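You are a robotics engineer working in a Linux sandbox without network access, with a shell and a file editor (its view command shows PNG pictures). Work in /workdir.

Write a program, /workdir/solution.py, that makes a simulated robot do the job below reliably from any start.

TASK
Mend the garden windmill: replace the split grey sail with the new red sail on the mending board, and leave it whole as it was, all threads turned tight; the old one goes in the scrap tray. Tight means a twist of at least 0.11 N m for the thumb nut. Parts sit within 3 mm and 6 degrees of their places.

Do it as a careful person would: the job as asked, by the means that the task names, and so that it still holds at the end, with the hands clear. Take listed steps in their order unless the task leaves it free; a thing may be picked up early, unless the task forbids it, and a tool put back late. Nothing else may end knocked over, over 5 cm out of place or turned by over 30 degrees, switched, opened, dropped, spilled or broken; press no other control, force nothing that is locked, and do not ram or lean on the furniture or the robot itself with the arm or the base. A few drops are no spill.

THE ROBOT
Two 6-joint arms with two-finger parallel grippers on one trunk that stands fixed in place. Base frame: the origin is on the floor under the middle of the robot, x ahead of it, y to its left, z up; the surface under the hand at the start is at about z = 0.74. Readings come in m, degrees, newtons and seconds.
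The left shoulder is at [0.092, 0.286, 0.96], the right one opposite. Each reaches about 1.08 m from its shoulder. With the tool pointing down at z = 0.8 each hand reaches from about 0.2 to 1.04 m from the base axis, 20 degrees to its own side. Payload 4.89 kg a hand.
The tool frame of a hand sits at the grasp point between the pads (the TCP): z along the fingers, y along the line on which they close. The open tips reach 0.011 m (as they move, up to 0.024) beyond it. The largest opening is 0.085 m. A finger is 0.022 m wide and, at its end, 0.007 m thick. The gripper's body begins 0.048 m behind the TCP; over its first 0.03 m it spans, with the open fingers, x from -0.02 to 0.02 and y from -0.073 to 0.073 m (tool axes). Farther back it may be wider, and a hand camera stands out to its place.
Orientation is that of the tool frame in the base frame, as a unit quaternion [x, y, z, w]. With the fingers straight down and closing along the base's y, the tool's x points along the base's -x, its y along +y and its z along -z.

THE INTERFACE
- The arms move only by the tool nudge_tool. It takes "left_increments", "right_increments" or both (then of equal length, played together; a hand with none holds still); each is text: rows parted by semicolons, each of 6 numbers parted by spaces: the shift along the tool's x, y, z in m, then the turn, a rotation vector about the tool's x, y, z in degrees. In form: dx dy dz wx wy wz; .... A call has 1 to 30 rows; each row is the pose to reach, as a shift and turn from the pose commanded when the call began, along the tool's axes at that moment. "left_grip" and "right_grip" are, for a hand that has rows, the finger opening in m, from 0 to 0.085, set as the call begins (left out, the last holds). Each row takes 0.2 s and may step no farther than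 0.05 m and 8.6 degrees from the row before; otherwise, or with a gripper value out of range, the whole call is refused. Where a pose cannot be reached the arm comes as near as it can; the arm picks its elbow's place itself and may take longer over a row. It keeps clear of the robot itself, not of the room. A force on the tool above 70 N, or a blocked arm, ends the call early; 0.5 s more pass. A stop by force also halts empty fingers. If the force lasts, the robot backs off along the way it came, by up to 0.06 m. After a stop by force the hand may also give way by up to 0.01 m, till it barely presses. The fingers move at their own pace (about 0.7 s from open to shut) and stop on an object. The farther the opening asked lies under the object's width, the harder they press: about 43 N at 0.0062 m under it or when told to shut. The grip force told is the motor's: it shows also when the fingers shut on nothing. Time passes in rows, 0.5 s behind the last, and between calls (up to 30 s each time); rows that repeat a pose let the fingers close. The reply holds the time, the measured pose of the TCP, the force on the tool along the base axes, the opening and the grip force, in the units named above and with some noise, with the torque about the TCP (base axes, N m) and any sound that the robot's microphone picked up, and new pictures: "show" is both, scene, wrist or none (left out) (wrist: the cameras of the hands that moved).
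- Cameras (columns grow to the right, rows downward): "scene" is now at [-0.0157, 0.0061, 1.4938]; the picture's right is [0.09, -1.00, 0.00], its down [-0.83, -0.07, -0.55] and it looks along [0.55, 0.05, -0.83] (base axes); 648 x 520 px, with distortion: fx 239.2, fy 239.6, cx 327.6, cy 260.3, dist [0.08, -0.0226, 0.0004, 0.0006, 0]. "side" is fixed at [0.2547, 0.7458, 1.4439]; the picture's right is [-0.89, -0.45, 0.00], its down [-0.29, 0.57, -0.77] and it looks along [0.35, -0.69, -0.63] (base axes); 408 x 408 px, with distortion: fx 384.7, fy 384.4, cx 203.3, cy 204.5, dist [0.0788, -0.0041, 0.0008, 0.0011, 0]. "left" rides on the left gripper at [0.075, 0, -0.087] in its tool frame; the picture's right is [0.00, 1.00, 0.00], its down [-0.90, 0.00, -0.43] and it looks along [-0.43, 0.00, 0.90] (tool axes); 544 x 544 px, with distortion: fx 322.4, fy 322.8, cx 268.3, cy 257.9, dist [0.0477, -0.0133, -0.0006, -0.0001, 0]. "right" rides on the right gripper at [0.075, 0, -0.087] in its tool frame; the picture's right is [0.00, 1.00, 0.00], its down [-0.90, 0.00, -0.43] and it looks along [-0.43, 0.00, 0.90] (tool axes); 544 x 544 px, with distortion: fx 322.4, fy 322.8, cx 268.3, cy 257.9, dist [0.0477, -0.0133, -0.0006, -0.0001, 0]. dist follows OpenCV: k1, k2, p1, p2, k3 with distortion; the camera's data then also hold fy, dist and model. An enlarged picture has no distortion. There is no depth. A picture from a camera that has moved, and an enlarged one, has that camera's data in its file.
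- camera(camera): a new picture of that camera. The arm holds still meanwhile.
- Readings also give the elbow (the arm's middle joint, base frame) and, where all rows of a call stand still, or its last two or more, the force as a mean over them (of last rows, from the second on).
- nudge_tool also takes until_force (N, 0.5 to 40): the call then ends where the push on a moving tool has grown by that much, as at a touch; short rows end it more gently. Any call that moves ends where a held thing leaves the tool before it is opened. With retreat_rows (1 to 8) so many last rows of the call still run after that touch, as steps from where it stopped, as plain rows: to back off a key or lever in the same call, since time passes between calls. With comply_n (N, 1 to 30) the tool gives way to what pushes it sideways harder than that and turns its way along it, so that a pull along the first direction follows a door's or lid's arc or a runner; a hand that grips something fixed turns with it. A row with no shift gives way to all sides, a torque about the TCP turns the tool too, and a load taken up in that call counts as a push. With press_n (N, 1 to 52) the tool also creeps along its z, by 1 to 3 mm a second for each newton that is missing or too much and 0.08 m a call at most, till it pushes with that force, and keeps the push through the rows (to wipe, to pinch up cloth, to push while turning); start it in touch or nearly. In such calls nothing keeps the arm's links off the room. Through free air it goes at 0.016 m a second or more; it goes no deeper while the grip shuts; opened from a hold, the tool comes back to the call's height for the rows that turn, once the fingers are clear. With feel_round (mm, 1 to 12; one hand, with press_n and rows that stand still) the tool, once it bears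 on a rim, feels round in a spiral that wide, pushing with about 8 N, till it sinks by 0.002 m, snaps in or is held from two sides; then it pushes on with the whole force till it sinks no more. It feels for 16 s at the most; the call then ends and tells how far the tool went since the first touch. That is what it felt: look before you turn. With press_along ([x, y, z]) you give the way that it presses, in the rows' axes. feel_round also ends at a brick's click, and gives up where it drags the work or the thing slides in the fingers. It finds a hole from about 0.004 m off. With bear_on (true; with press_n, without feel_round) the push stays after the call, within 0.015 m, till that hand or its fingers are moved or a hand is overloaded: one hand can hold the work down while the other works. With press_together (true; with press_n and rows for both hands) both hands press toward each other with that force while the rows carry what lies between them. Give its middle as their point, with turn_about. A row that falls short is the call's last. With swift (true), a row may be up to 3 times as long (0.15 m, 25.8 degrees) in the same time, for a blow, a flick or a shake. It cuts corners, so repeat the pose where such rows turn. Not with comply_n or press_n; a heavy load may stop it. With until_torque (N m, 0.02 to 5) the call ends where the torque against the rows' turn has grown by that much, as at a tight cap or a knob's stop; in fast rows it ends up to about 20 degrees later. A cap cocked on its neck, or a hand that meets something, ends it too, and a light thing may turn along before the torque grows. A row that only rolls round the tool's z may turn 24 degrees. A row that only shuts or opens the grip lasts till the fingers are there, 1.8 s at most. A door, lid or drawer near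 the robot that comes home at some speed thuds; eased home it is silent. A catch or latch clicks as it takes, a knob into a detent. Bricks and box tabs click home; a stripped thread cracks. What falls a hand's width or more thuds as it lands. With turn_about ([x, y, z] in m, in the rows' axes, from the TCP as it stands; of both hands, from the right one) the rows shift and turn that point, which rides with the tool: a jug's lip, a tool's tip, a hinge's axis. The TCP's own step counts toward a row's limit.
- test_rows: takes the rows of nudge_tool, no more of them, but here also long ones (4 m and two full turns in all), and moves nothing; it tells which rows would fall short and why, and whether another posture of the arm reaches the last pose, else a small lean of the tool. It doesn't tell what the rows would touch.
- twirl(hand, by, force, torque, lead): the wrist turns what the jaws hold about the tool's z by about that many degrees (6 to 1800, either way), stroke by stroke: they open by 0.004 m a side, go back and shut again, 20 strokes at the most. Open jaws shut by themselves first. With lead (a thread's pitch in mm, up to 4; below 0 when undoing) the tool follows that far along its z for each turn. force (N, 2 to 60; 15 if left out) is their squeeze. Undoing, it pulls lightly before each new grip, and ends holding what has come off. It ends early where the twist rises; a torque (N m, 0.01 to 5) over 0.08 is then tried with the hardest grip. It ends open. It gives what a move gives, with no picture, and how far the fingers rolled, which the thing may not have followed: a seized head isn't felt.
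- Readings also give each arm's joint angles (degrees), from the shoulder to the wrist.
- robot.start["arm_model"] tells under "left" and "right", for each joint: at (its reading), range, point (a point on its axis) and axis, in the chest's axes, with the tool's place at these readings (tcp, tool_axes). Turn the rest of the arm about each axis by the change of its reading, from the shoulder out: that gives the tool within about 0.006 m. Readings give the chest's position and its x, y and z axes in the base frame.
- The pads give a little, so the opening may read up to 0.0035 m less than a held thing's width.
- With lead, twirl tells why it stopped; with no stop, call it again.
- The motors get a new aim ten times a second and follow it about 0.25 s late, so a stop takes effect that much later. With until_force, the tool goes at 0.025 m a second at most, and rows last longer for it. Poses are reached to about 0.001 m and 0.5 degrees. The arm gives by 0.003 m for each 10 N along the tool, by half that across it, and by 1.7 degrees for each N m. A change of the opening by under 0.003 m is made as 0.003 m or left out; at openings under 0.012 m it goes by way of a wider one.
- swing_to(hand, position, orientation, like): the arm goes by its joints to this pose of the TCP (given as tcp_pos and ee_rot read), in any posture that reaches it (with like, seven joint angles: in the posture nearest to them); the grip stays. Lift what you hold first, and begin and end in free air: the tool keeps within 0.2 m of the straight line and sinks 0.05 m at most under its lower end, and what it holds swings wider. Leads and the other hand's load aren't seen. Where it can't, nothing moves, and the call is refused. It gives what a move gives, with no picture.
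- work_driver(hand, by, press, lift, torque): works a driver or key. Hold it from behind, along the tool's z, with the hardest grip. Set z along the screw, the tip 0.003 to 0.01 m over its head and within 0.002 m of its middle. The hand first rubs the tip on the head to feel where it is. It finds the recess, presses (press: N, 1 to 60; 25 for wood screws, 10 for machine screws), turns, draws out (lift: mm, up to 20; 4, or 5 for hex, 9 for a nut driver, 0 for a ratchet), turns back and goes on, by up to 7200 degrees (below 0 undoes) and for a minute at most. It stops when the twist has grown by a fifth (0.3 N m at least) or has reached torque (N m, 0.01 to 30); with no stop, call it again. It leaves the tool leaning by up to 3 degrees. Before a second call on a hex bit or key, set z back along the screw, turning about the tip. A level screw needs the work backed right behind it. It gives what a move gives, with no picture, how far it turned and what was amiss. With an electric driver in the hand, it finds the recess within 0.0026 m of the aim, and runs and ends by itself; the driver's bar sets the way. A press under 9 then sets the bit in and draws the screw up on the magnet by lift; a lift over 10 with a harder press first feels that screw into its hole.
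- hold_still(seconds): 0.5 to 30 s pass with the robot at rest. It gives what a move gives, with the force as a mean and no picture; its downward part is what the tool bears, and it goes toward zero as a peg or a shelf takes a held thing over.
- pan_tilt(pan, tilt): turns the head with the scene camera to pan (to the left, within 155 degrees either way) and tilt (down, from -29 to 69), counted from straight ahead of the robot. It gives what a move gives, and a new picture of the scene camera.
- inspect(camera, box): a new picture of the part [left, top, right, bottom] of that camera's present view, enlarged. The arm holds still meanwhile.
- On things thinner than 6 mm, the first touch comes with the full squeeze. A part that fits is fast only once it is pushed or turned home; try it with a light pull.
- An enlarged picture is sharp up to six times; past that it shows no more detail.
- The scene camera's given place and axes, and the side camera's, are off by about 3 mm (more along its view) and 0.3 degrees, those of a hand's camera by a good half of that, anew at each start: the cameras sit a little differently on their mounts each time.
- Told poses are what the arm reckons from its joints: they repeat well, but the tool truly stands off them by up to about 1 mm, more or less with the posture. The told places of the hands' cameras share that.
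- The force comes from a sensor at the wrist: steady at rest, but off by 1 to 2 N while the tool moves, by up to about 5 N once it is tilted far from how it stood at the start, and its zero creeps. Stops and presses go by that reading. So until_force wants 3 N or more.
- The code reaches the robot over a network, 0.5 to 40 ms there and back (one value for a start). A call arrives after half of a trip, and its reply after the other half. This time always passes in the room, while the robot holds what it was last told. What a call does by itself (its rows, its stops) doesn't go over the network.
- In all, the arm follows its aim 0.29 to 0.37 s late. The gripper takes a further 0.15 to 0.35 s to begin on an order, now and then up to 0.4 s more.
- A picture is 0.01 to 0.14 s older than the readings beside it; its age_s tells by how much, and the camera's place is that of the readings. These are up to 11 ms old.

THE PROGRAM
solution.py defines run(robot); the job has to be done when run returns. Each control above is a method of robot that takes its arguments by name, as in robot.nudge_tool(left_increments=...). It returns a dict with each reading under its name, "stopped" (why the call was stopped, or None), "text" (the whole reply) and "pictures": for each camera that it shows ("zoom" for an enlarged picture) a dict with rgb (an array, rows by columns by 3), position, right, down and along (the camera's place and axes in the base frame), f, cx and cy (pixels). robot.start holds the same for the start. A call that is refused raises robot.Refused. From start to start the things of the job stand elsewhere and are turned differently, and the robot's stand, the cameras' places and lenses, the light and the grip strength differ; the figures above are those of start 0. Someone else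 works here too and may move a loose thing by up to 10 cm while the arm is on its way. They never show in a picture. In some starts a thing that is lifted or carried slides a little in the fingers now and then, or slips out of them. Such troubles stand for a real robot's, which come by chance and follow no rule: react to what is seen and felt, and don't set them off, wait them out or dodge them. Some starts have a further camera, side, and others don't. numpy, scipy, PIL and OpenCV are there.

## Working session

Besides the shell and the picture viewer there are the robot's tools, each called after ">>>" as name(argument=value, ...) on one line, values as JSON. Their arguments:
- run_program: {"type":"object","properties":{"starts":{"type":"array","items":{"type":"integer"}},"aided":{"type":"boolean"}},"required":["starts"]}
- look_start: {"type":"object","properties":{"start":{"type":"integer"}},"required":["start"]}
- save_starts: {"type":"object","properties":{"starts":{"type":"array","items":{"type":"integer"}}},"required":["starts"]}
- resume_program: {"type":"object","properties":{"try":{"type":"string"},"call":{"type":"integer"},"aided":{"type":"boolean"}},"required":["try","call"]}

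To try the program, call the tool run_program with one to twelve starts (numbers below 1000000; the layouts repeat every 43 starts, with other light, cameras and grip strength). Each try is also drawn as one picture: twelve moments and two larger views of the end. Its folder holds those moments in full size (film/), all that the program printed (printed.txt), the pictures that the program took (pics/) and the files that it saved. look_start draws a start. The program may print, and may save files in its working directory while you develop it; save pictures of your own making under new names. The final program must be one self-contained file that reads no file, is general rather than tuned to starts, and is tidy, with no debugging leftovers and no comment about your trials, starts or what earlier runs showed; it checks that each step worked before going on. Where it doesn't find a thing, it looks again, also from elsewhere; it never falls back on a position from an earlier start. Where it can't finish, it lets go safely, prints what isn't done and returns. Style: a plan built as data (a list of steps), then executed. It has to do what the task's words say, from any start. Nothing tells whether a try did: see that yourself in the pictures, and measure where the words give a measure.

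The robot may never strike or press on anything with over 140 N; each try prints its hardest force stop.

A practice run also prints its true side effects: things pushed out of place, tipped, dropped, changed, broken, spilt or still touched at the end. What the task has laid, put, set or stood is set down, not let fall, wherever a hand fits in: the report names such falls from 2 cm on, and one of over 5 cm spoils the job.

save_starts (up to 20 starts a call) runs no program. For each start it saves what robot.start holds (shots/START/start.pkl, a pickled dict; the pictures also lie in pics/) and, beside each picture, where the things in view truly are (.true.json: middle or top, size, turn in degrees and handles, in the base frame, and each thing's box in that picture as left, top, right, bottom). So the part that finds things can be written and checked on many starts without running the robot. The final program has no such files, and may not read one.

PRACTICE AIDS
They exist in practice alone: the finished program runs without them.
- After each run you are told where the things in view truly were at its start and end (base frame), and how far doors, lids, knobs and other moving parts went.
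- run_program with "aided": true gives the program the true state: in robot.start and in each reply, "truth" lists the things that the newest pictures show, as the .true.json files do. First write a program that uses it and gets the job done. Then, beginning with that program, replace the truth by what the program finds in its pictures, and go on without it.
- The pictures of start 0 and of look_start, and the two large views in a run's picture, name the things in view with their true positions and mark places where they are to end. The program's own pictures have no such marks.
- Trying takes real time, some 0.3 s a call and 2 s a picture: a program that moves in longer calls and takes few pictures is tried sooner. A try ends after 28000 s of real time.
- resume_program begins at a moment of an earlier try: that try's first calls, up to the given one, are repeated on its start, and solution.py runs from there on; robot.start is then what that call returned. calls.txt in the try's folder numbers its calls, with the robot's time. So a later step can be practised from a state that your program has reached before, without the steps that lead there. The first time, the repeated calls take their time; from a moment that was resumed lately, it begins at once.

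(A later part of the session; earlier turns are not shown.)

>>> run_program(starts=[390,391,393,397,399,403,404,408,410,413,416,428])

```text
start 390: the program ran to its end; ended at 610 s after 287 calls; force stops 0; side effects: none; picture: runs/033_start390/film.png
truly, at the start (base frame, m): windmill hub middle [0.66, 0.12, 0.8], turned -45.0 degrees; white sail middle [0.71, 0.069, 0.81], turned -45.0 degrees; red sail middle [0.71, 0.17, 0.81], turned 45.0 degrees; white sail middle [0.61, 0.17, 0.81], turned 135.0 degrees; red sail middle [0.606, -0.188, 0.761], turned -177.0 degrees; yellow face disc middle [0.66, 0.12, 0.831], turned -90.0 degrees; green spacer bead middle [0.66, 0.12, 0.844], turned -90.0 degrees; thumb nut middle [0.66, 0.12, 0.86], turned -90.0 degrees; split grey sail middle [0.61, 0.069, 0.81], turned -135.0 degrees; scrap tray inside top [0.687, -0.088, 0.756], turned -1.0 degrees; windmill stake middle [0.66, 0.265, 0.806], turned -90.0 degrees; mending board middle [0.67, 0.12, 0.758], turned -90.0 degrees; purple t-shirt middle [0.615, -0.426, 0.766], its own corners (two of the hem, then the upper outer ends) [[0.527, -0.379, 0.742], [0.643, -0.497, 0.742], [0.662, -0.475, 0.756], [0.593, -0.352, 0.741]], the middle of its top edge [0.722, -0.491, 0.748], 20% lying open; scrap tray middle [0.687, -0.088, 0.766], turned -1.0 degrees; windmill leaflet middle [1.005, 0.217, 0.873], turned -84.0 degrees
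truly, at the end (base frame, m): windmill hub middle [0.66, 0.119, 0.8], turned -45.0 degrees; white sail middle [0.71, 0.069, 0.811], turned -45.0 degrees; red sail middle [0.711, 0.17, 0.81], turned 45.0 degrees; white sail middle [0.61, 0.17, 0.81], turned 135.0 degrees; red sail middle [0.609, 0.069, 0.81], turned -135.0 degrees; yellow face disc middle [0.66, 0.119, 0.831], turned -137.0 degrees; green spacer bead middle [0.66, 0.119, 0.844], turned -118.0 degrees; thumb nut middle [0.66, 0.119, 0.86], turned -174.0 degrees; split grey sail middle [0.688, -0.088, 0.765], turned 179.0 degrees; scrap tray inside top [0.687, -0.088, 0.756], turned -1.0 degrees; purple t-shirt middle [0.615, -0.426, 0.766], its own corners (two of the hem, then the upper outer ends) [[0.527, -0.379, 0.742], [0.643, -0.497, 0.742], [0.662, -0.475, 0.756], [0.593, -0.352, 0.741]], the middle of its top edge [0.722, -0.491, 0.748], 20% lying open; yellow duster middle [0.603, -0.715, 0.757], its own corners [[0.62, -0.717, 0.741], [0.581, -0.818, 0.747], [0.624, -0.767, 0.782], [0.643, -0.609, 0.741]], 29% lying open
The thumb nut is turned tight with 0.19 N m.
The windmill is mended.

start 391: the program ran to its end; ended at 659 s after 304 calls; force stops 0; side effects: none; picture: runs/033_start391/film.png
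truly, at the start (base frame, m): windmill hub middle [0.56, 0.17, 0.8], turned -45.0 degrees; white sail middle [0.61, 0.119, 0.81], turned -45.0 degrees; red sail middle [0.61, 0.22, 0.81], turned 45.0 degrees; white sail middle [0.51, 0.22, 0.81], turned 135.0 degrees; red sail middle [0.438, -0.117, 0.76], turned 124.0 degrees; yellow face disc middle [0.56, 0.17, 0.831], turned -90.0 degrees; green spacer bead middle [0.56, 0.17, 0.844], turned -90.0 degrees; thumb nut middle [0.56, 0.17, 0.86], turned -90.0 degrees; split grey sail middle [0.51, 0.119, 0.81], turned -135.0 degrees; scrap tray inside top [0.625, 0.01, 0.756], turned 102.0 degrees; scrap tray middle [0.625, 0.01, 0.766], turned 102.0 degrees; purple t-shirt middle [0.515, -0.376, 0.766], its own corners (two of the hem, then the upper outer ends) [[0.427, -0.329, 0.742], [0.543, -0.447, 0.742], [0.562, -0.425, 0.756], [0.493, -0.302, 0.741]], the middle of its top edge [0.622, -0.441, 0.748], 20% lying open; windmill stake middle [0.56, 0.315, 0.806], turned -90.0 degrees; mending board middle [0.57, 0.17, 0.758], turned -90.0 degrees; folded purple t-shirt middle [0.811, -0.383, 0.771], turned -89.0 degrees; folded purple t-shirt middle [0.809, -0.391, 0.75], turned -91.0 degrees
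truly, at the end (base frame, m): windmill hub middle [0.559, 0.17, 0.8], turned -45.0 degrees; white sail middle [0.61, 0.12, 0.811], turned -45.0 degrees; red sail middle [0.609, 0.22, 0.81], turned 45.0 degrees; white sail middle [0.508, 0.22, 0.81], turned 135.0 degrees; red sail middle [0.509, 0.119, 0.81], turned -135.0 degrees; yellow face disc middle [0.559, 0.17, 0.831], turned -135.0 degrees; green spacer bead middle [0.559, 0.17, 0.844], turned -122.0 degrees; thumb nut middle [0.559, 0.17, 0.86], turned -175.0 degrees; split grey sail middle [0.612, 0.007, 0.766], turned -82.0 degrees; scrap tray inside top [0.625, 0.01, 0.756], turned 102.0 degrees; purple t-shirt middle [0.515, -0.376, 0.766], its own corners (two of the hem, then the upper outer ends) [[0.427, -0.329, 0.742], [0.543, -0.447, 0.742], [0.562, -0.425, 0.756], [0.493, -0.302, 0.741]], the middle of its top edge [0.622, -0.441, 0.748], 20% lying open; yellow duster middle [0.503, -0.665, 0.757], its own corners [[0.52, -0.667, 0.741], [0.481, -0.768, 0.747], [0.524, -0.717, 0.782], [0.543, -0.559, 0.741]], 29% lying open; windmill stake middle [0.56, 0.315, 0.806], turned -90.0 degrees
The thumb nut is turned tight with 0.18 N m.
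The windmill is mended.

start 393: the program ran to its end; ended at 626 s after 290 calls; force stops 0; side effects: none; picture: runs/033_start393/film.png
truly, at the start (base frame, m): windmill hub middle [0.61, 0.17, 0.8], turned -45.0 degrees; white sail middle [0.66, 0.119, 0.81], turned -45.0 degrees; red sail middle [0.66, 0.22, 0.81], turned 45.0 degrees; white sail middle [0.56, 0.22, 0.81], turned 135.0 degrees; red sail middle [0.484, -0.065, 0.762], turned -39.0 degrees; yellow face disc middle [0.61, 0.17, 0.831], turned -90.0 degrees; green spacer bead middle [0.61, 0.17, 0.844], turned -90.0 degrees; thumb nut middle [0.61, 0.17, 0.86], turned -90.0 degrees; split grey sail middle [0.56, 0.119, 0.81], turned -135.0 degrees; scrap tray inside top [0.649, -0.01, 0.756], turned -72.0 degrees; scrap tray middle [0.649, -0.01, 0.766], turned -72.0 degrees; windmill stake middle [0.61, 0.315, 0.806], turned -90.0 degrees; mending board middle [0.62, 0.17, 0.758], turned -90.0 degrees; purple t-shirt middle [0.565, -0.376, 0.766], its own corners (two of the hem, then the upper outer ends) [[0.477, -0.329, 0.742], [0.593, -0.447, 0.742], [0.612, -0.425, 0.756], [0.543, -0.302, 0.741]], the middle of its top edge [0.672, -0.441, 0.748], 20% lying open; windmill leaflet middle [0.952, 0.271, 0.873], turned -79.0 degrees
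truly, at the end (base frame, m): windmill hub middle [0.611, 0.17, 0.8], turned -44.0 degrees; white sail middle [0.662, 0.121, 0.811], turned -44.0 degrees; red sail middle [0.661, 0.221, 0.81], turned 46.0 degrees; white sail middle [0.56, 0.22, 0.81], turned 136.0 degrees; red sail middle [0.561, 0.119, 0.81], turned -134.0 degrees; yellow face disc middle [0.611, 0.17, 0.831], turned -135.0 degrees; green spacer bead middle [0.611, 0.17, 0.844], turned -131.0 degrees; thumb nut middle [0.61, 0.17, 0.86], turned -171.0 degrees; split grey sail middle [0.655, -0.01, 0.766], turned -76.0 degrees; scrap tray inside top [0.649, -0.01, 0.756], turned -72.0 degrees; purple t-shirt middle [0.565, -0.376, 0.766], its own corners (two of the hem, then the upper outer ends) [[0.477, -0.329, 0.742], [0.593, -0.447, 0.742], [0.612, -0.425, 0.756], [0.543, -0.302, 0.741]], the middle of its top edge [0.672, -0.441, 0.748], 20% lying open; yellow duster middle [0.553, -0.665, 0.757], its own corners [[0.57, -0.667, 0.741], [0.531, -0.768, 0.747], [0.574, -0.717, 0.782], [0.593, -0.559, 0.741]], 29% lying open; windmill stake middle [0.611, 0.315, 0.806], turned -90.0 degrees
The thumb nut is turned tight with 0.18 N m.
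The windmill is mended.

start 397: the program ran to its end; ended at 664 s after 320 calls; force stops 0; side effects: none; picture: runs/033_start397/film.png
truly, at the start (base frame, m): windmill hub middle [0.71, 0.07, 0.8], turned -45.0 degrees; white sail middle [0.76, 0.019, 0.81], turned -45.0 degrees; red sail middle [0.76, 0.12, 0.81], turned 45.0 degrees; white sail middle [0.66, 0.12, 0.81], turned 135.0 degrees; red sail middle [0.572, -0.198, 0.758], turned 134.0 degrees; yellow face disc middle [0.71, 0.07, 0.831], turned -90.0 degrees; green spacer bead middle [0.71, 0.07, 0.844], turned -90.0 degrees; thumb nut middle [0.71, 0.07, 0.86], turned -90.0 degrees; split grey sail middle [0.66, 0.019, 0.81], turned -135.0 degrees; scrap tray inside top [0.76, -0.095, 0.756], turned -121.0 degrees; purple t-shirt middle [0.665, -0.476, 0.766], its own corners (two of the hem, then the upper outer ends) [[0.577, -0.429, 0.742], [0.693, -0.547, 0.742], [0.712, -0.525, 0.756], [0.643, -0.402, 0.741]], the middle of its top edge [0.772, -0.541, 0.748], 20% lying open; windmill stake middle [0.71, 0.215, 0.806], turned -90.0 degrees; scrap tray middle [0.76, -0.095, 0.766], turned -121.0 degrees; mending board middle [0.72, 0.07, 0.758], turned -90.0 degrees
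truly, at the end (base frame, m): windmill hub middle [0.711, 0.07, 0.8], turned -45.0 degrees; white sail middle [0.761, 0.019, 0.81], turned -45.0 degrees; red sail middle [0.761, 0.12, 0.81], turned 45.0 degrees; white sail middle [0.66, 0.12, 0.81], turned 135.0 degrees; red sail middle [0.66, 0.019, 0.81], turned -135.0 degrees; yellow face disc middle [0.71, 0.069, 0.831], turned -133.0 degrees; green spacer bead middle [0.71, 0.069, 0.844], turned -111.0 degrees; thumb nut middle [0.71, 0.069, 0.86], turned 139.0 degrees; split grey sail middle [0.762, -0.095, 0.765], turned -122.0 degrees; scrap tray inside top [0.76, -0.095, 0.756], turned -121.0 degrees; purple t-shirt middle [0.665, -0.476, 0.766], its own corners (two of the hem, then the upper outer ends) [[0.577, -0.429, 0.742], [0.693, -0.547, 0.742], [0.712, -0.525, 0.756], [0.643, -0.402, 0.741]], the middle of its top edge [0.772, -0.541, 0.748], 20% lying open
put the green bead back: the green bead has left the fingers
The thumb nut is turned tight with 0.20 N m.
The windmill is mended.

start 399: the program ran to its end; ended at 684 s after 308 calls; force stops 0; side effects: none; picture: runs/033_start399/film.png
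truly, at the start (base frame, m): windmill hub middle [0.51, 0.07, 0.8], turned -45.0 degrees; white sail middle [0.56, 0.019, 0.81], turned -45.0 degrees; red sail middle [0.56, 0.12, 0.81], turned 45.0 degrees; white sail middle [0.46, 0.12, 0.81], turned 135.0 degrees; red sail middle [0.396, -0.203, 0.761], turned -56.0 degrees; yellow face disc middle [0.51, 0.07, 0.831], turned -90.0 degrees; green spacer bead middle [0.51, 0.07, 0.844], turned -90.0 degrees; thumb nut middle [0.51, 0.07, 0.86], turned -90.0 degrees; split grey sail middle [0.46, 0.019, 0.81], turned -135.0 degrees; scrap tray inside top [0.574, -0.115, 0.756], turned -6.0 degrees; windmill stake middle [0.51, 0.215, 0.806], turned -90.0 degrees; scrap tray middle [0.574, -0.115, 0.766], turned -6.0 degrees; mending board middle [0.52, 0.07, 0.758], turned -90.0 degrees; windmill leaflet middle [0.816, 0.075, 0.873], turned -84.0 degrees
truly, at the end (base frame, m): windmill hub middle [0.51, 0.069, 0.8], turned -45.0 degrees; white sail middle [0.56, 0.019, 0.81], turned -45.0 degrees; red sail middle [0.56, 0.12, 0.81], turned 45.0 degrees; white sail middle [0.459, 0.12, 0.81], turned 135.0 degrees; red sail middle [0.459, 0.019, 0.81], turned -135.0 degrees; yellow face disc middle [0.51, 0.069, 0.831], turned -136.0 degrees; green spacer bead middle [0.51, 0.069, 0.844], turned -147.0 degrees; thumb nut middle [0.509, 0.069, 0.86], turned -178.0 degrees; split grey sail middle [0.572, -0.122, 0.766], turned 167.0 degrees; scrap tray inside top [0.574, -0.115, 0.756], turned -6.0 degrees; purple t-shirt middle [0.465, -0.476, 0.766], its own corners (two of the hem, then the upper outer ends) [[0.377, -0.429, 0.742], [0.493, -0.547, 0.742], [0.512, -0.525, 0.756], [0.443, -0.402, 0.741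]], the middle of its top edge [0.572, -0.541, 0.748], 20% lying open; folded purple t-shirt middle [0.761, -0.483, 0.771], turned -89.0 degrees; yellow duster middle [0.453, -0.765, 0.757], its own corners [[0.47, -0.767, 0.741], [0.431, -0.868, 0.747], [0.474, -0.817, 0.782], [0.493, -0.659, 0.741]], 29% lying open; folded purple t-shirt middle [0.759, -0.491, 0.75], turned -91.0 degrees
put the split sail in the scrap tray: the split grey sail is not to be seen in the tray
The thumb nut is turned tight with 0.19 N m.
The windmill is mended.

start 403: the program ran to its end; ended at 626 s after 319 calls; force stops 0; side effects: none; picture: runs/033_start403/film.png
truly, at the start (base frame, m): windmill hub middle [0.51, 0.17, 0.8], turned -45.0 degrees; white sail middle [0.56, 0.119, 0.81], turned -45.0 degrees; red sail middle [0.56, 0.22, 0.81], turned 45.0 degrees; white sail middle [0.46, 0.22, 0.81], turned 135.0 degrees; red sail middle [0.42, -0.066, 0.776], turned -90.0 degrees; yellow face disc middle [0.51, 0.17, 0.831], turned -90.0 degrees; green spacer bead middle [0.51, 0.17, 0.844], turned -90.0 degrees; thumb nut middle [0.51, 0.17, 0.86], turned -90.0 degrees; split grey sail middle [0.46, 0.119, 0.81], turned -135.0 degrees; scrap tray inside top [0.6, -0.075, 0.756], turned -90.0 degrees; windmill stake middle [0.51, 0.315, 0.806], turned -90.0 degrees; scrap tray middle [0.6, -0.075, 0.766], turned -90.0 degrees; mending board middle [0.52, 0.17, 0.758], turned -90.0 degrees; windmill leaflet middle [0.819, 0.206, 0.873], turned -95.0 degrees; folded purple t-shirt middle [0.761, -0.383, 0.771], turned -89.0 degrees; purple t-shirt middle [0.465, -0.376, 0.766], its own corners (two of the hem, then the upper outer ends) [[0.377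, -0.329, 0.742], [0.493, -0.447, 0.742], [0.512, -0.425, 0.756], [0.443, -0.302, 0.741]], the middle of its top edge [0.572, -0.441, 0.748], 20% lying open
truly, at the end (base frame, m): windmill hub middle [0.511, 0.169, 0.8], turned -46.0 degrees; white sail middle [0.56, 0.118, 0.81], turned -46.0 degrees; red sail middle [0.562, 0.219, 0.81], turned 44.0 degrees; white sail middle [0.461, 0.221, 0.811], turned 134.0 degrees; red sail middle [0.459, 0.12, 0.81], turned -136.0 degrees; yellow face disc middle [0.51, 0.169, 0.831], turned -137.0 degrees; green spacer bead middle [0.51, 0.169, 0.844], turned -135.0 degrees; thumb nut middle [0.51, 0.17, 0.86], turned 145.0 degrees; split grey sail middle [0.601, -0.076, 0.765], turned -90.0 degrees; scrap tray inside top [0.6, -0.075, 0.756], turned -90.0 degrees; purple t-shirt middle [0.465, -0.376, 0.766], its own corners (two of the hem, then the upper outer ends) [[0.377, -0.329, 0.742], [0.493, -0.447, 0.742], [0.512, -0.425, 0.756], [0.443, -0.302, 0.741]], the middle of its top edge [0.572, -0.441, 0.748], 20% lying open; yellow duster middle [0.453, -0.665, 0.757], its own corners [[0.47, -0.667, 0.741], [0.431, -0.768, 0.747], [0.474, -0.717, 0.782], [0.493, -0.559, 0.741]], 29% lying open; windmill stake middle [0.51, 0.315, 0.806], turned -90.0 degrees; folded purple t-shirt middle [0.761, -0.383, 0.771], turned -89.0 degrees; folded purple t-shirt middle [0.759, -0.391, 0.75], turned -91.0 degrees
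The thumb nut is turned tight with 0.17 N m.
The windmill is mended.

start 404: the program ran to its end; ended at 612 s after 295 calls; force stops 0; side effects: none; picture: runs/033_start404/film.png
truly, at the start (base frame, m): windmill hub middle [0.56, 0.17, 0.8], turned -45.0 degrees; white sail middle [0.61, 0.119, 0.81], turned -45.0 degrees; red sail middle [0.61, 0.22, 0.81], turned 45.0 degrees; white sail middle [0.51, 0.22, 0.81], turned 135.0 degrees; red sail middle [0.47, -0.066, 0.776], turned -90.0 degrees; yellow face disc middle [0.56, 0.17, 0.831], turned -90.0 degrees; green spacer bead middle [0.56, 0.17, 0.844], turned -90.0 degrees; thumb nut middle [0.56, 0.17, 0.86], turned -90.0 degrees; split grey sail middle [0.51, 0.119, 0.81], turned -135.0 degrees; scrap tray inside top [0.603, -0.002, 0.756], turned -13.0 degrees; scrap tray middle [0.603, -0.002, 0.766], turned -13.0 degrees; windmill stake middle [0.56, 0.315, 0.806], turned -90.0 degrees; mending board middle [0.57, 0.17, 0.758], turned -90.0 degrees; windmill leaflet middle [0.894, 0.282, 0.873], turned -87.0 degrees; purple t-shirt middle [0.515, -0.376, 0.766], its own corners (two of the hem, then the upper outer ends) [[0.427, -0.329, 0.742], [0.543, -0.447, 0.742], [0.562, -0.425, 0.756], [0.493, -0.302, 0.741]], the middle of its top edge [0.622, -0.441, 0.748], 20% lying open
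truly, at the end (base frame, m): windmill hub middle [0.56, 0.169, 0.8], turned -44.0 degrees; white sail middle [0.611, 0.119, 0.81], turned -44.0 degrees; red sail middle [0.61, 0.22, 0.81], turned 46.0 degrees; white sail middle [0.509, 0.219, 0.81], turned 136.0 degrees; red sail middle [0.51, 0.118, 0.81], turned -134.0 degrees; yellow face disc middle [0.56, 0.169, 0.831], turned -120.0 degrees; green spacer bead middle [0.56, 0.169, 0.844], turned -104.0 degrees; thumb nut middle [0.56, 0.169, 0.86], turned -131.0 degrees; split grey sail middle [0.603, -0.003, 0.765], turned 167.0 degrees; scrap tray inside top [0.603, -0.002, 0.756], turned -13.0 degrees; purple t-shirt middle [0.515, -0.376, 0.766], its own corners (two of the hem, then the upper outer ends) [[0.427, -0.329, 0.742], [0.543, -0.447, 0.742], [0.562, -0.425, 0.756], [0.493, -0.302, 0.741]], the middle of its top edge [0.622, -0.441, 0.748], 20% lying open; yellow duster middle [0.503, -0.665, 0.757], its own corners [[0.52, -0.667, 0.741], [0.481, -0.768, 0.747], [0.524, -0.717, 0.782], [0.543, -0.559, 0.741]], 29% lying open; windmill stake middle [0.561, 0.314, 0.806], turned -90.0 degrees
The thumb nut is turned tight with 0.19 N m.
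The windmill is mended.

start 408: the program ran to its end; ended at 642 s after 301 calls; force stops 0; side effects: none; picture: runs/033_start408/film.png
truly, at the start (base frame, m): windmill hub middle [0.56, 0.02, 0.8], turned -45.0 degrees; white sail middle [0.61, -0.031, 0.81], turned -45.0 degrees; red sail middle [0.61, 0.07, 0.81], turned 45.0 degrees; white sail middle [0.51, 0.07, 0.81], turned 135.0 degrees; red sail middle [0.472, -0.235, 0.762], turned -3.0 degrees; yellow face disc middle [0.56, 0.02, 0.831], turned -90.0 degrees; green spacer bead middle [0.56, 0.02, 0.844], turned -90.0 degrees; thumb nut middle [0.56, 0.02, 0.86], turned -90.0 degrees; split grey sail middle [0.51, -0.031, 0.81], turned -135.0 degrees; scrap tray inside top [0.653, -0.125, 0.756], turned -68.0 degrees; windmill stake middle [0.56, 0.165, 0.806], turned -90.0 degrees; mending board middle [0.57, 0.02, 0.758], turned -90.0 degrees; scrap tray middle [0.653, -0.125, 0.766], turned -68.0 degrees; purple t-shirt middle [0.515, -0.526, 0.766], its own corners (two of the hem, then the upper outer ends) [[0.427, -0.479, 0.742], [0.543, -0.597, 0.742], [0.562, -0.575, 0.756], [0.493, -0.452, 0.741]], the middle of its top edge [0.622, -0.591, 0.748], 20% lying open
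truly, at the end (base frame, m): windmill hub middle [0.56, 0.021, 0.8], turned -45.0 degrees; white sail middle [0.611, -0.029, 0.811], turned -45.0 degrees; red sail middle [0.61, 0.072, 0.81], turned 45.0 degrees; white sail middle [0.51, 0.072, 0.81], turned 135.0 degrees; red sail middle [0.51, -0.029, 0.811], turned -135.0 degrees; yellow face disc middle [0.56, 0.021, 0.831], turned -136.0 degrees; green spacer bead middle [0.56, 0.021, 0.844], turned -136.0 degrees; thumb nut middle [0.56, 0.021, 0.86], turned -168.0 degrees; split grey sail middle [0.638, -0.144, 0.765], turned -68.0 degrees; scrap tray inside top [0.653, -0.125, 0.756], turned -68.0 degrees; purple t-shirt middle [0.515, -0.526, 0.766], its own corners (two of the hem, then the upper outer ends) [[0.427, -0.479, 0.742], [0.543, -0.597, 0.742], [0.562, -0.575, 0.756], [0.493, -0.452, 0.741]], the middle of its top edge [0.622, -0.591, 0.748], 20% lying open
The thumb nut is turned tight with 0.15 N m.
The windmill is mended.

start 410: the program ran to its end; ended at 652 s after 306 calls; force stops 0; side effects: none; picture: runs/033_start410/film.png
truly, at the start (base frame, m): windmill hub middle [0.71, 0.17, 0.8], turned -45.0 degrees; white sail middle [0.76, 0.119, 0.81], turned -45.0 degrees; red sail middle [0.76, 0.22, 0.81], turned 45.0 degrees; white sail middle [0.66, 0.22, 0.81], turned 135.0 degrees; red sail middle [0.626, -0.153, 0.757], turned -110.0 degrees; yellow face disc middle [0.71, 0.17, 0.831], turned -90.0 degrees; green spacer bead middle [0.71, 0.17, 0.844], turned -90.0 degrees; thumb nut middle [0.71, 0.17, 0.86], turned -90.0 degrees; split grey sail middle [0.66, 0.119, 0.81], turned -135.0 degrees; scrap tray inside top [0.75, 0.026, 0.756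], turned 31.0 degrees; windmill stake middle [0.71, 0.315, 0.806], turned -90.0 degrees; purple t-shirt middle [0.665, -0.376, 0.766], its own corners (two of the hem, then the upper outer ends) [[0.577, -0.329, 0.742], [0.693, -0.447, 0.742], [0.712, -0.425, 0.756], [0.643, -0.302, 0.741]], the middle of its top edge [0.772, -0.441, 0.748], 20% lying open; mending board middle [0.72, 0.17, 0.758], turned -90.0 degrees; scrap tray middle [0.75, 0.026, 0.766], turned 31.0 degrees; windmill leaflet middle [1.029, 0.277, 0.873], turned -81.0 degrees
truly, at the end (base frame, m): windmill hub middle [0.709, 0.169, 0.8], turned -46.0 degrees; white sail middle [0.759, 0.119, 0.811], turned -46.0 degrees; red sail middle [0.76, 0.22, 0.81], turned 44.0 degrees; white sail middle [0.66, 0.22, 0.81], turned 134.0 degrees; red sail middle [0.659, 0.12, 0.81], turned -136.0 degrees; yellow face disc middle [0.71, 0.169, 0.831], turned -138.0 degrees; green spacer bead middle [0.709, 0.17, 0.844], turned -153.0 degrees; thumb nut middle [0.709, 0.169, 0.86], turned -173.0 degrees; split grey sail middle [0.762, 0.005, 0.766], turned -155.0 degrees; scrap tray inside top [0.75, 0.026, 0.756], turned 31.0 degrees; purple t-shirt middle [0.665, -0.376, 0.766], its own corners (two of the hem, then the upper outer ends) [[0.577, -0.329, 0.742], [0.693, -0.447, 0.742], [0.712, -0.425, 0.756], [0.643, -0.302, 0.741]], the middle of its top edge [0.772, -0.441, 0.748], 20% lying open; yellow duster middle [0.653, -0.665, 0.757], its own corners [[0.67, -0.667, 0.741], [0.631, -0.768, 0.747], [0.674, -0.717, 0.782], [0.693, -0.559, 0.741]], 29% lying open
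put the green bead back: the green bead has left the fingers
The thumb nut is turned tight with 0.19 N m.
The windmill is mended.

start 413: the program ran to its end; ended at 693 s after 335 calls; force stops 0; side effects: none; picture: runs/033_start413/film.png
truly, at the start (base frame, m): windmill hub middle [0.56, 0.07, 0.8], turned -45.0 degrees; white sail middle [0.61, 0.019, 0.81], turned -45.0 degrees; red sail middle [0.61, 0.12, 0.81], turned 45.0 degrees; white sail middle [0.51, 0.12, 0.81], turned 135.0 degrees; red sail middle [0.487, -0.187, 0.767], turned 58.0 degrees; yellow face disc middle [0.56, 0.07, 0.831], turned -90.0 degrees; green spacer bead middle [0.56, 0.07, 0.844], turned -90.0 degrees; thumb nut middle [0.56, 0.07, 0.86], turned -90.0 degrees; split grey sail middle [0.51, 0.019, 0.81], turned -135.0 degrees; scrap tray inside top [0.65, -0.175, 0.756], turned -90.0 degrees; windmill stake middle [0.56, 0.215, 0.806], turned -90.0 degrees; scrap tray middle [0.65, -0.175, 0.766], turned -90.0 degrees; purple t-shirt middle [0.515, -0.476, 0.766], its own corners (two of the hem, then the upper outer ends) [[0.427, -0.429, 0.742], [0.543, -0.547, 0.742], [0.562, -0.525, 0.756], [0.493, -0.402, 0.741]], the middle of its top edge [0.622, -0.541, 0.748], 20% lying open; mending board middle [0.57, 0.07, 0.758], turned -90.0 degrees; folded purple t-shirt middle [0.811, -0.483, 0.771], turned -89.0 degrees; folded purple t-shirt middle [0.809, -0.491, 0.75], turned -91.0 degrees
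truly, at the end (base frame, m): windmill hub middle [0.561, 0.07, 0.8], turned -44.0 degrees; white sail middle [0.612, 0.02, 0.811], turned -44.0 degrees; red sail middle [0.611, 0.12, 0.81], turned 46.0 degrees; white sail middle [0.51, 0.119, 0.81], turned 136.0 degrees; red sail middle [0.511, 0.019, 0.81], turned -134.0 degrees; yellow face disc middle [0.561, 0.069, 0.831], turned -137.0 degrees; green spacer bead middle [0.56, 0.07, 0.844], turned -136.0 degrees; thumb nut middle [0.56, 0.069, 0.86], turned 145.0 degrees; split grey sail middle [0.651, -0.175, 0.765], turned -92.0 degrees; scrap tray inside top [0.65, -0.175, 0.756], turned -90.0 degrees; purple t-shirt middle [0.515, -0.476, 0.766], its own corners (two of the hem, then the upper outer ends) [[0.427, -0.429, 0.742], [0.543, -0.547, 0.742], [0.562, -0.525, 0.756], [0.493, -0.402, 0.741]], the middle of its top edge [0.622, -0.541, 0.748], 20% lying open; yellow duster middle [0.503, -0.765, 0.757], its own corners [[0.52, -0.767, 0.741], [0.481, -0.868, 0.747], [0.524, -0.817, 0.782], [0.543, -0.659, 0.741]], 29% lying open
set the yellow disc aside: the yellow disc does not come free
The thumb nut is turned tight with 0.16 N m.
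The windmill is mended.

start 416: the program ran to its end; ended at 643 s after 309 calls; force stops 0; side effects: none; picture: runs/033_start416/film.png
truly, at the start (base frame, m): windmill hub middle [0.66, 0.02, 0.8], turned -45.0 degrees; white sail middle [0.71, -0.03, 0.81], turned -45.0 degrees; red sail middle [0.71, 0.07, 0.81], turned 45.0 degrees; white sail middle [0.61, 0.07, 0.81], turned 135.0 degrees; red sail middle [0.531, -0.28, 0.756], turned 36.0 degrees; yellow face disc middle [0.66, 0.02, 0.831], turned -90.0 degrees; green spacer bead middle [0.66, 0.02, 0.844], turned -90.0 degrees; thumb nut middle [0.66, 0.02, 0.86], turned -90.0 degrees; split grey sail middle [0.61, -0.03, 0.81], turned -135.0 degrees; scrap tray inside top [0.703, -0.139, 0.756], turned -80.0 degrees; windmill stake middle [0.66, 0.165, 0.806], turned -90.0 degrees; purple t-shirt middle [0.615, -0.526, 0.766], its own corners (two of the hem, then the upper outer ends) [[0.527, -0.479, 0.742], [0.643, -0.597, 0.742], [0.662, -0.575, 0.756], [0.593, -0.452, 0.741]], the middle of its top edge [0.722, -0.59, 0.748], 20% lying open; scrap tray middle [0.703, -0.139, 0.766], turned -80.0 degrees; mending board middle [0.67, 0.02, 0.758], turned -90.0 degrees
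truly, at the end (base frame, m): windmill hub middle [0.66, 0.021, 0.8], turned -45.0 degrees; white sail middle [0.71, -0.03, 0.811], turned -45.0 degrees; red sail middle [0.71, 0.071, 0.81], turned 45.0 degrees; white sail middle [0.609, 0.071, 0.81], turned 135.0 degrees; red sail middle [0.61, -0.03, 0.81], turned -135.0 degrees; yellow face disc middle [0.66, 0.02, 0.831], turned -136.0 degrees; green spacer bead middle [0.66, 0.02, 0.844], turned -123.0 degrees; thumb nut middle [0.659, 0.02, 0.86], turned 142.0 degrees; split grey sail middle [0.704, -0.139, 0.765], turned -80.0 degrees; scrap tray inside top [0.703, -0.139, 0.756], turned -80.0 degrees; purple t-shirt middle [0.615, -0.526, 0.766], its own corners (two of the hem, then the upper outer ends) [[0.527, -0.479, 0.742], [0.643, -0.597, 0.742], [0.662, -0.575, 0.756], [0.593, -0.452, 0.741]], the middle of its top edge [0.722, -0.59, 0.748], 20% lying open
The thumb nut is turned tight with 0.17 N m.
The windmill is mended.

start 428: the program ran to its end; ended at 656 s after 295 calls; force stops 0; side effects: none; picture: runs/033_start428/film.png
truly, at the start (base frame, m): windmill hub middle [0.56, 0.12, 0.8], turned -45.0 degrees; white sail middle [0.61, 0.069, 0.81], turned -45.0 degrees; red sail middle [0.61, 0.17, 0.81], turned 45.0 degrees; white sail middle [0.51, 0.17, 0.81], turned 135.0 degrees; red sail middle [0.487, -0.152, 0.762], turned -30.0 degrees; yellow face disc middle [0.56, 0.12, 0.831], turned -90.0 degrees; green spacer bead middle [0.56, 0.12, 0.844], turned -90.0 degrees; thumb nut middle [0.56, 0.12, 0.86], turned -90.0 degrees; split grey sail middle [0.51, 0.069, 0.81], turned -135.0 degrees; scrap tray inside top [0.65, -0.125, 0.756], turned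 -90.0 degrees; scrap tray middle [0.65, -0.125, 0.766], turned -90.0 degrees; windmill stake middle [0.56, 0.265, 0.806], turned -90.0 degrees; purple t-shirt middle [0.515, -0.426, 0.766], its own corners (two of the hem, then the upper outer ends) [[0.427, -0.379, 0.742], [0.543, -0.497, 0.742], [0.562, -0.475, 0.756], [0.493, -0.352, 0.741]], the middle of its top edge [0.622, -0.491, 0.748], 20% lying open; windmill leaflet middle [0.883, 0.165, 0.873], turned -92.0 degrees; mending board middle [0.57, 0.12, 0.758], turned -90.0 degrees
truly, at the end (base frame, m): windmill hub middle [0.56, 0.12, 0.8], turned -45.0 degrees; white sail middle [0.611, 0.069, 0.811], turned -45.0 degrees; red sail middle [0.611, 0.17, 0.81], turned 45.0 degrees; white sail middle [0.51, 0.17, 0.81], turned 135.0 degrees; red sail middle [0.51, 0.07, 0.81], turned -135.0 degrees; yellow face disc middle [0.56, 0.12, 0.831], turned -135.0 degrees; green spacer bead middle [0.561, 0.12, 0.844], turned -135.0 degrees; thumb nut middle [0.56, 0.12, 0.86], turned -173.0 degrees; split grey sail middle [0.655, -0.127, 0.766], turned -94.0 degrees; scrap tray inside top [0.65, -0.125, 0.756], turned -90.0 degrees; purple t-shirt middle [0.515, -0.426, 0.766], its own corners (two of the hem, then the upper outer ends) [[0.427, -0.379, 0.742], [0.543, -0.497, 0.742], [0.562, -0.475, 0.756], [0.493, -0.352, 0.741]], the middle of its top edge [0.622, -0.491, 0.748], 20% lying open; yellow duster middle [0.503, -0.715, 0.757], its own corners [[0.52, -0.717, 0.741], [0.481, -0.818, 0.747], [0.524, -0.767, 0.782], [0.543, -0.609, 0.741]], 29% lying open; windmill stake middle [0.561, 0.265, 0.806], turned -90.0 degrees
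The thumb nut is turned tight with 0.19 N m.
The windmill is mended.
```

```bash
cd /workdir && cmp solution.py solution_v033.py && echo same && python3 -m py_compile solution.py && wc -l solution.py && ls runs/033* | head -40 && grep -nE "open\(|np\.load|pickle|truth|imwrite|\.save\(" solution.py | head; echo ---; for d in runs/033*/*/; do echo "== $d"; cat $d/printed.txt 2>/dev/null | tail -8; done
```

```text
same
1822 solution.py
runs/033_start390:
calls.txt
film
film.png
pics
printed.txt
solution.py

runs/033_start391:
calls.txt
film
film.png
pics
printed.txt
solution.py

runs/033_start393:
calls.txt
film
film.png
pics
printed.txt
solution.py

runs/033_start397:
calls.txt
film
film.png
pics
printed.txt
solution.py

runs/033_start399:
calls.txt
film
film.png
pics
printed.txt
solution.py

---
== runs/033_start390/film/
== runs/033_start390/pics/
== runs/033_start391/film/
== runs/033_start391/pics/
== runs/033_start393/film/
== runs/033_start393/pics/
== runs/033_start397/film/
== runs/033_start397/pics/
== runs/033_start399/film/
== runs/033_start399/pics/
== runs/033_start403/film/
== runs/033_start403/pics/
== runs/033_start404/film/
== runs/033_start404/pics/
== runs/033_start408/film/
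== runs/033_start408/pics/
== runs/033_start410/film/
== runs/033_start410/pics/
== runs/033_start413/film/
== runs/033_start413/pics/
== runs/033_start416/film/
== runs/033_start416/pics/
== runs/033_start428/film/
== runs/033_start428/pics/
```

```bash
cd /workdir && for d in runs/033_start*; do echo "== $d $(cmp -s $d/solution.py solution.py && echo same)"; cat $d/printed.txt | tail -8; done
```

```text
== runs/033_start390 same
The thumb nut is turned tight with 0.19 N m.
The windmill is mended.
== runs/033_start391 same
The thumb nut is turned tight with 0.18 N m.
The windmill is mended.
== runs/033_start393 same
The thumb nut is turned tight with 0.18 N m.
The windmill is mended.
== runs/033_start397 same
put the green bead back: the green bead has left the fingers
The thumb nut is turned tight with 0.20 N m.
The windmill is mended.
== runs/033_start399 same
put the split sail in the scrap tray: the split grey sail is not to be seen in the tray
The thumb nut is turned tight with 0.19 N m.
The windmill is mended.
== runs/033_start403 same
The thumb nut is turned tight with 0.17 N m.
The windmill is mended.
== runs/033_start404 same
The thumb nut is turned tight with 0.19 N m.
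The windmill is mended.
== runs/033_start408 same
The thumb nut is turned tight with 0.15 N m.
The windmill is mended.
== runs/033_start410 same
put the green bead back: the green bead has left the fingers
The thumb nut is turned tight with 0.19 N m.
The windmill is mended.
== runs/033_start413 same
set the yellow disc aside: the yellow disc does not come free
The thumb nut is turned tight with 0.16 N m.
The windmill is mended.
== runs/033_start416 same
The thumb nut is turned tight with 0.17 N m.
The windmill is mended.
== runs/033_start428 same
The thumb nut is turned tight with 0.19 N m.
The windmill is mended.
```

View /workdir/runs/033_start397/film.png

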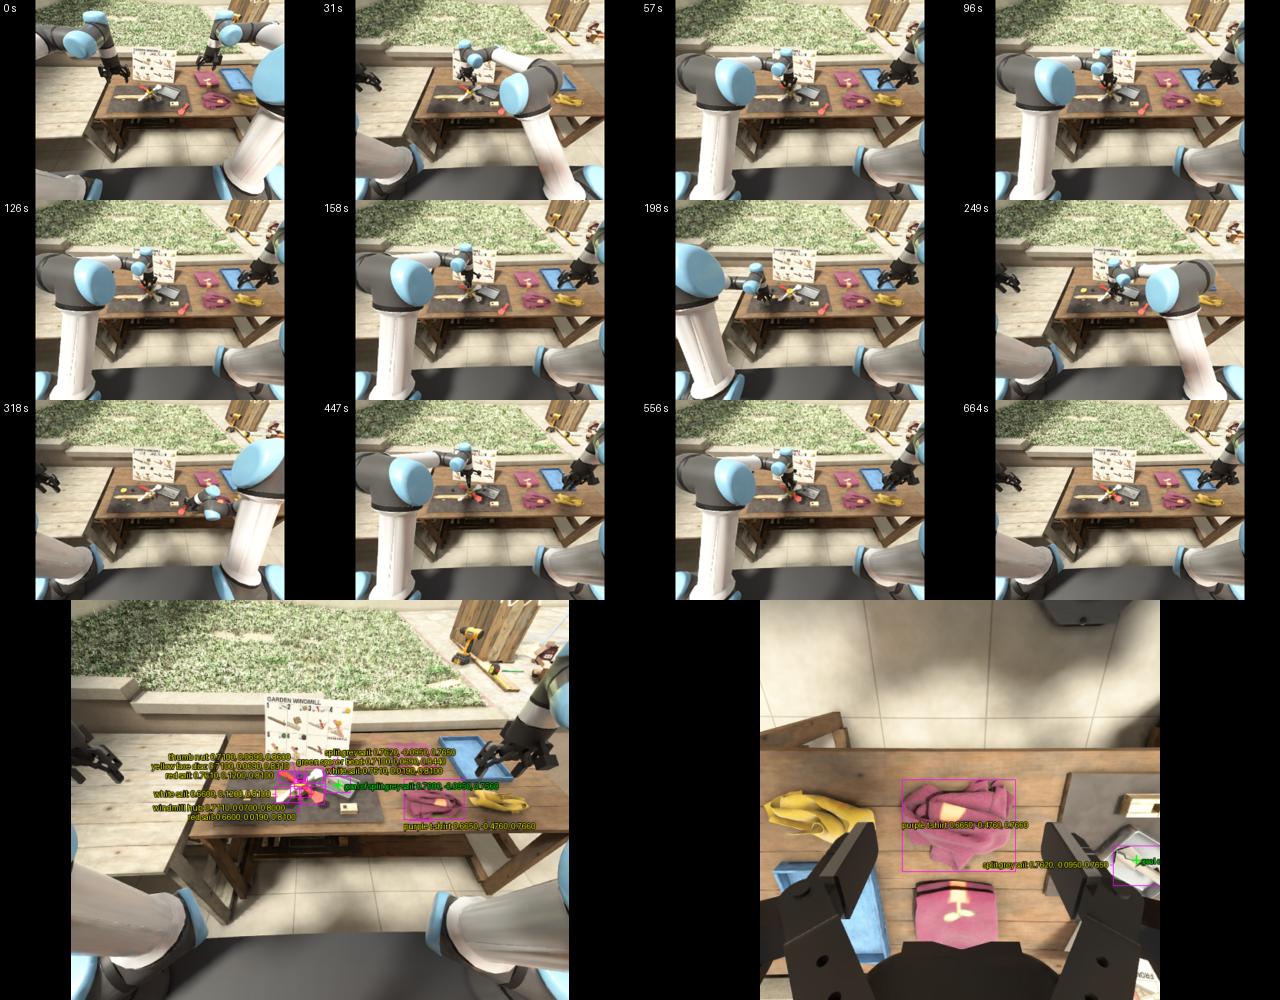

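View /workdir/runs/033_start410/film.png

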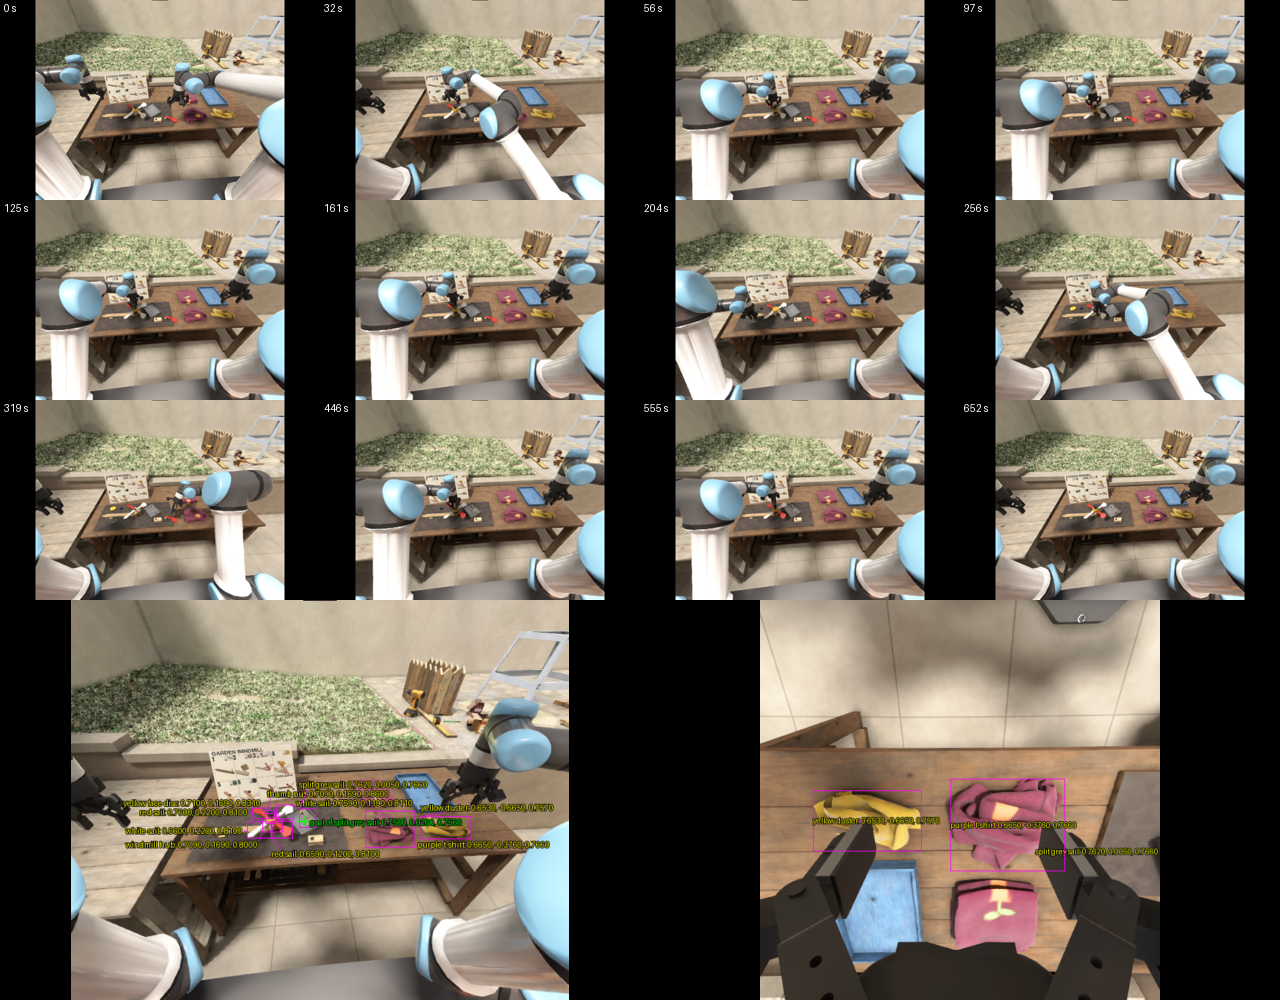

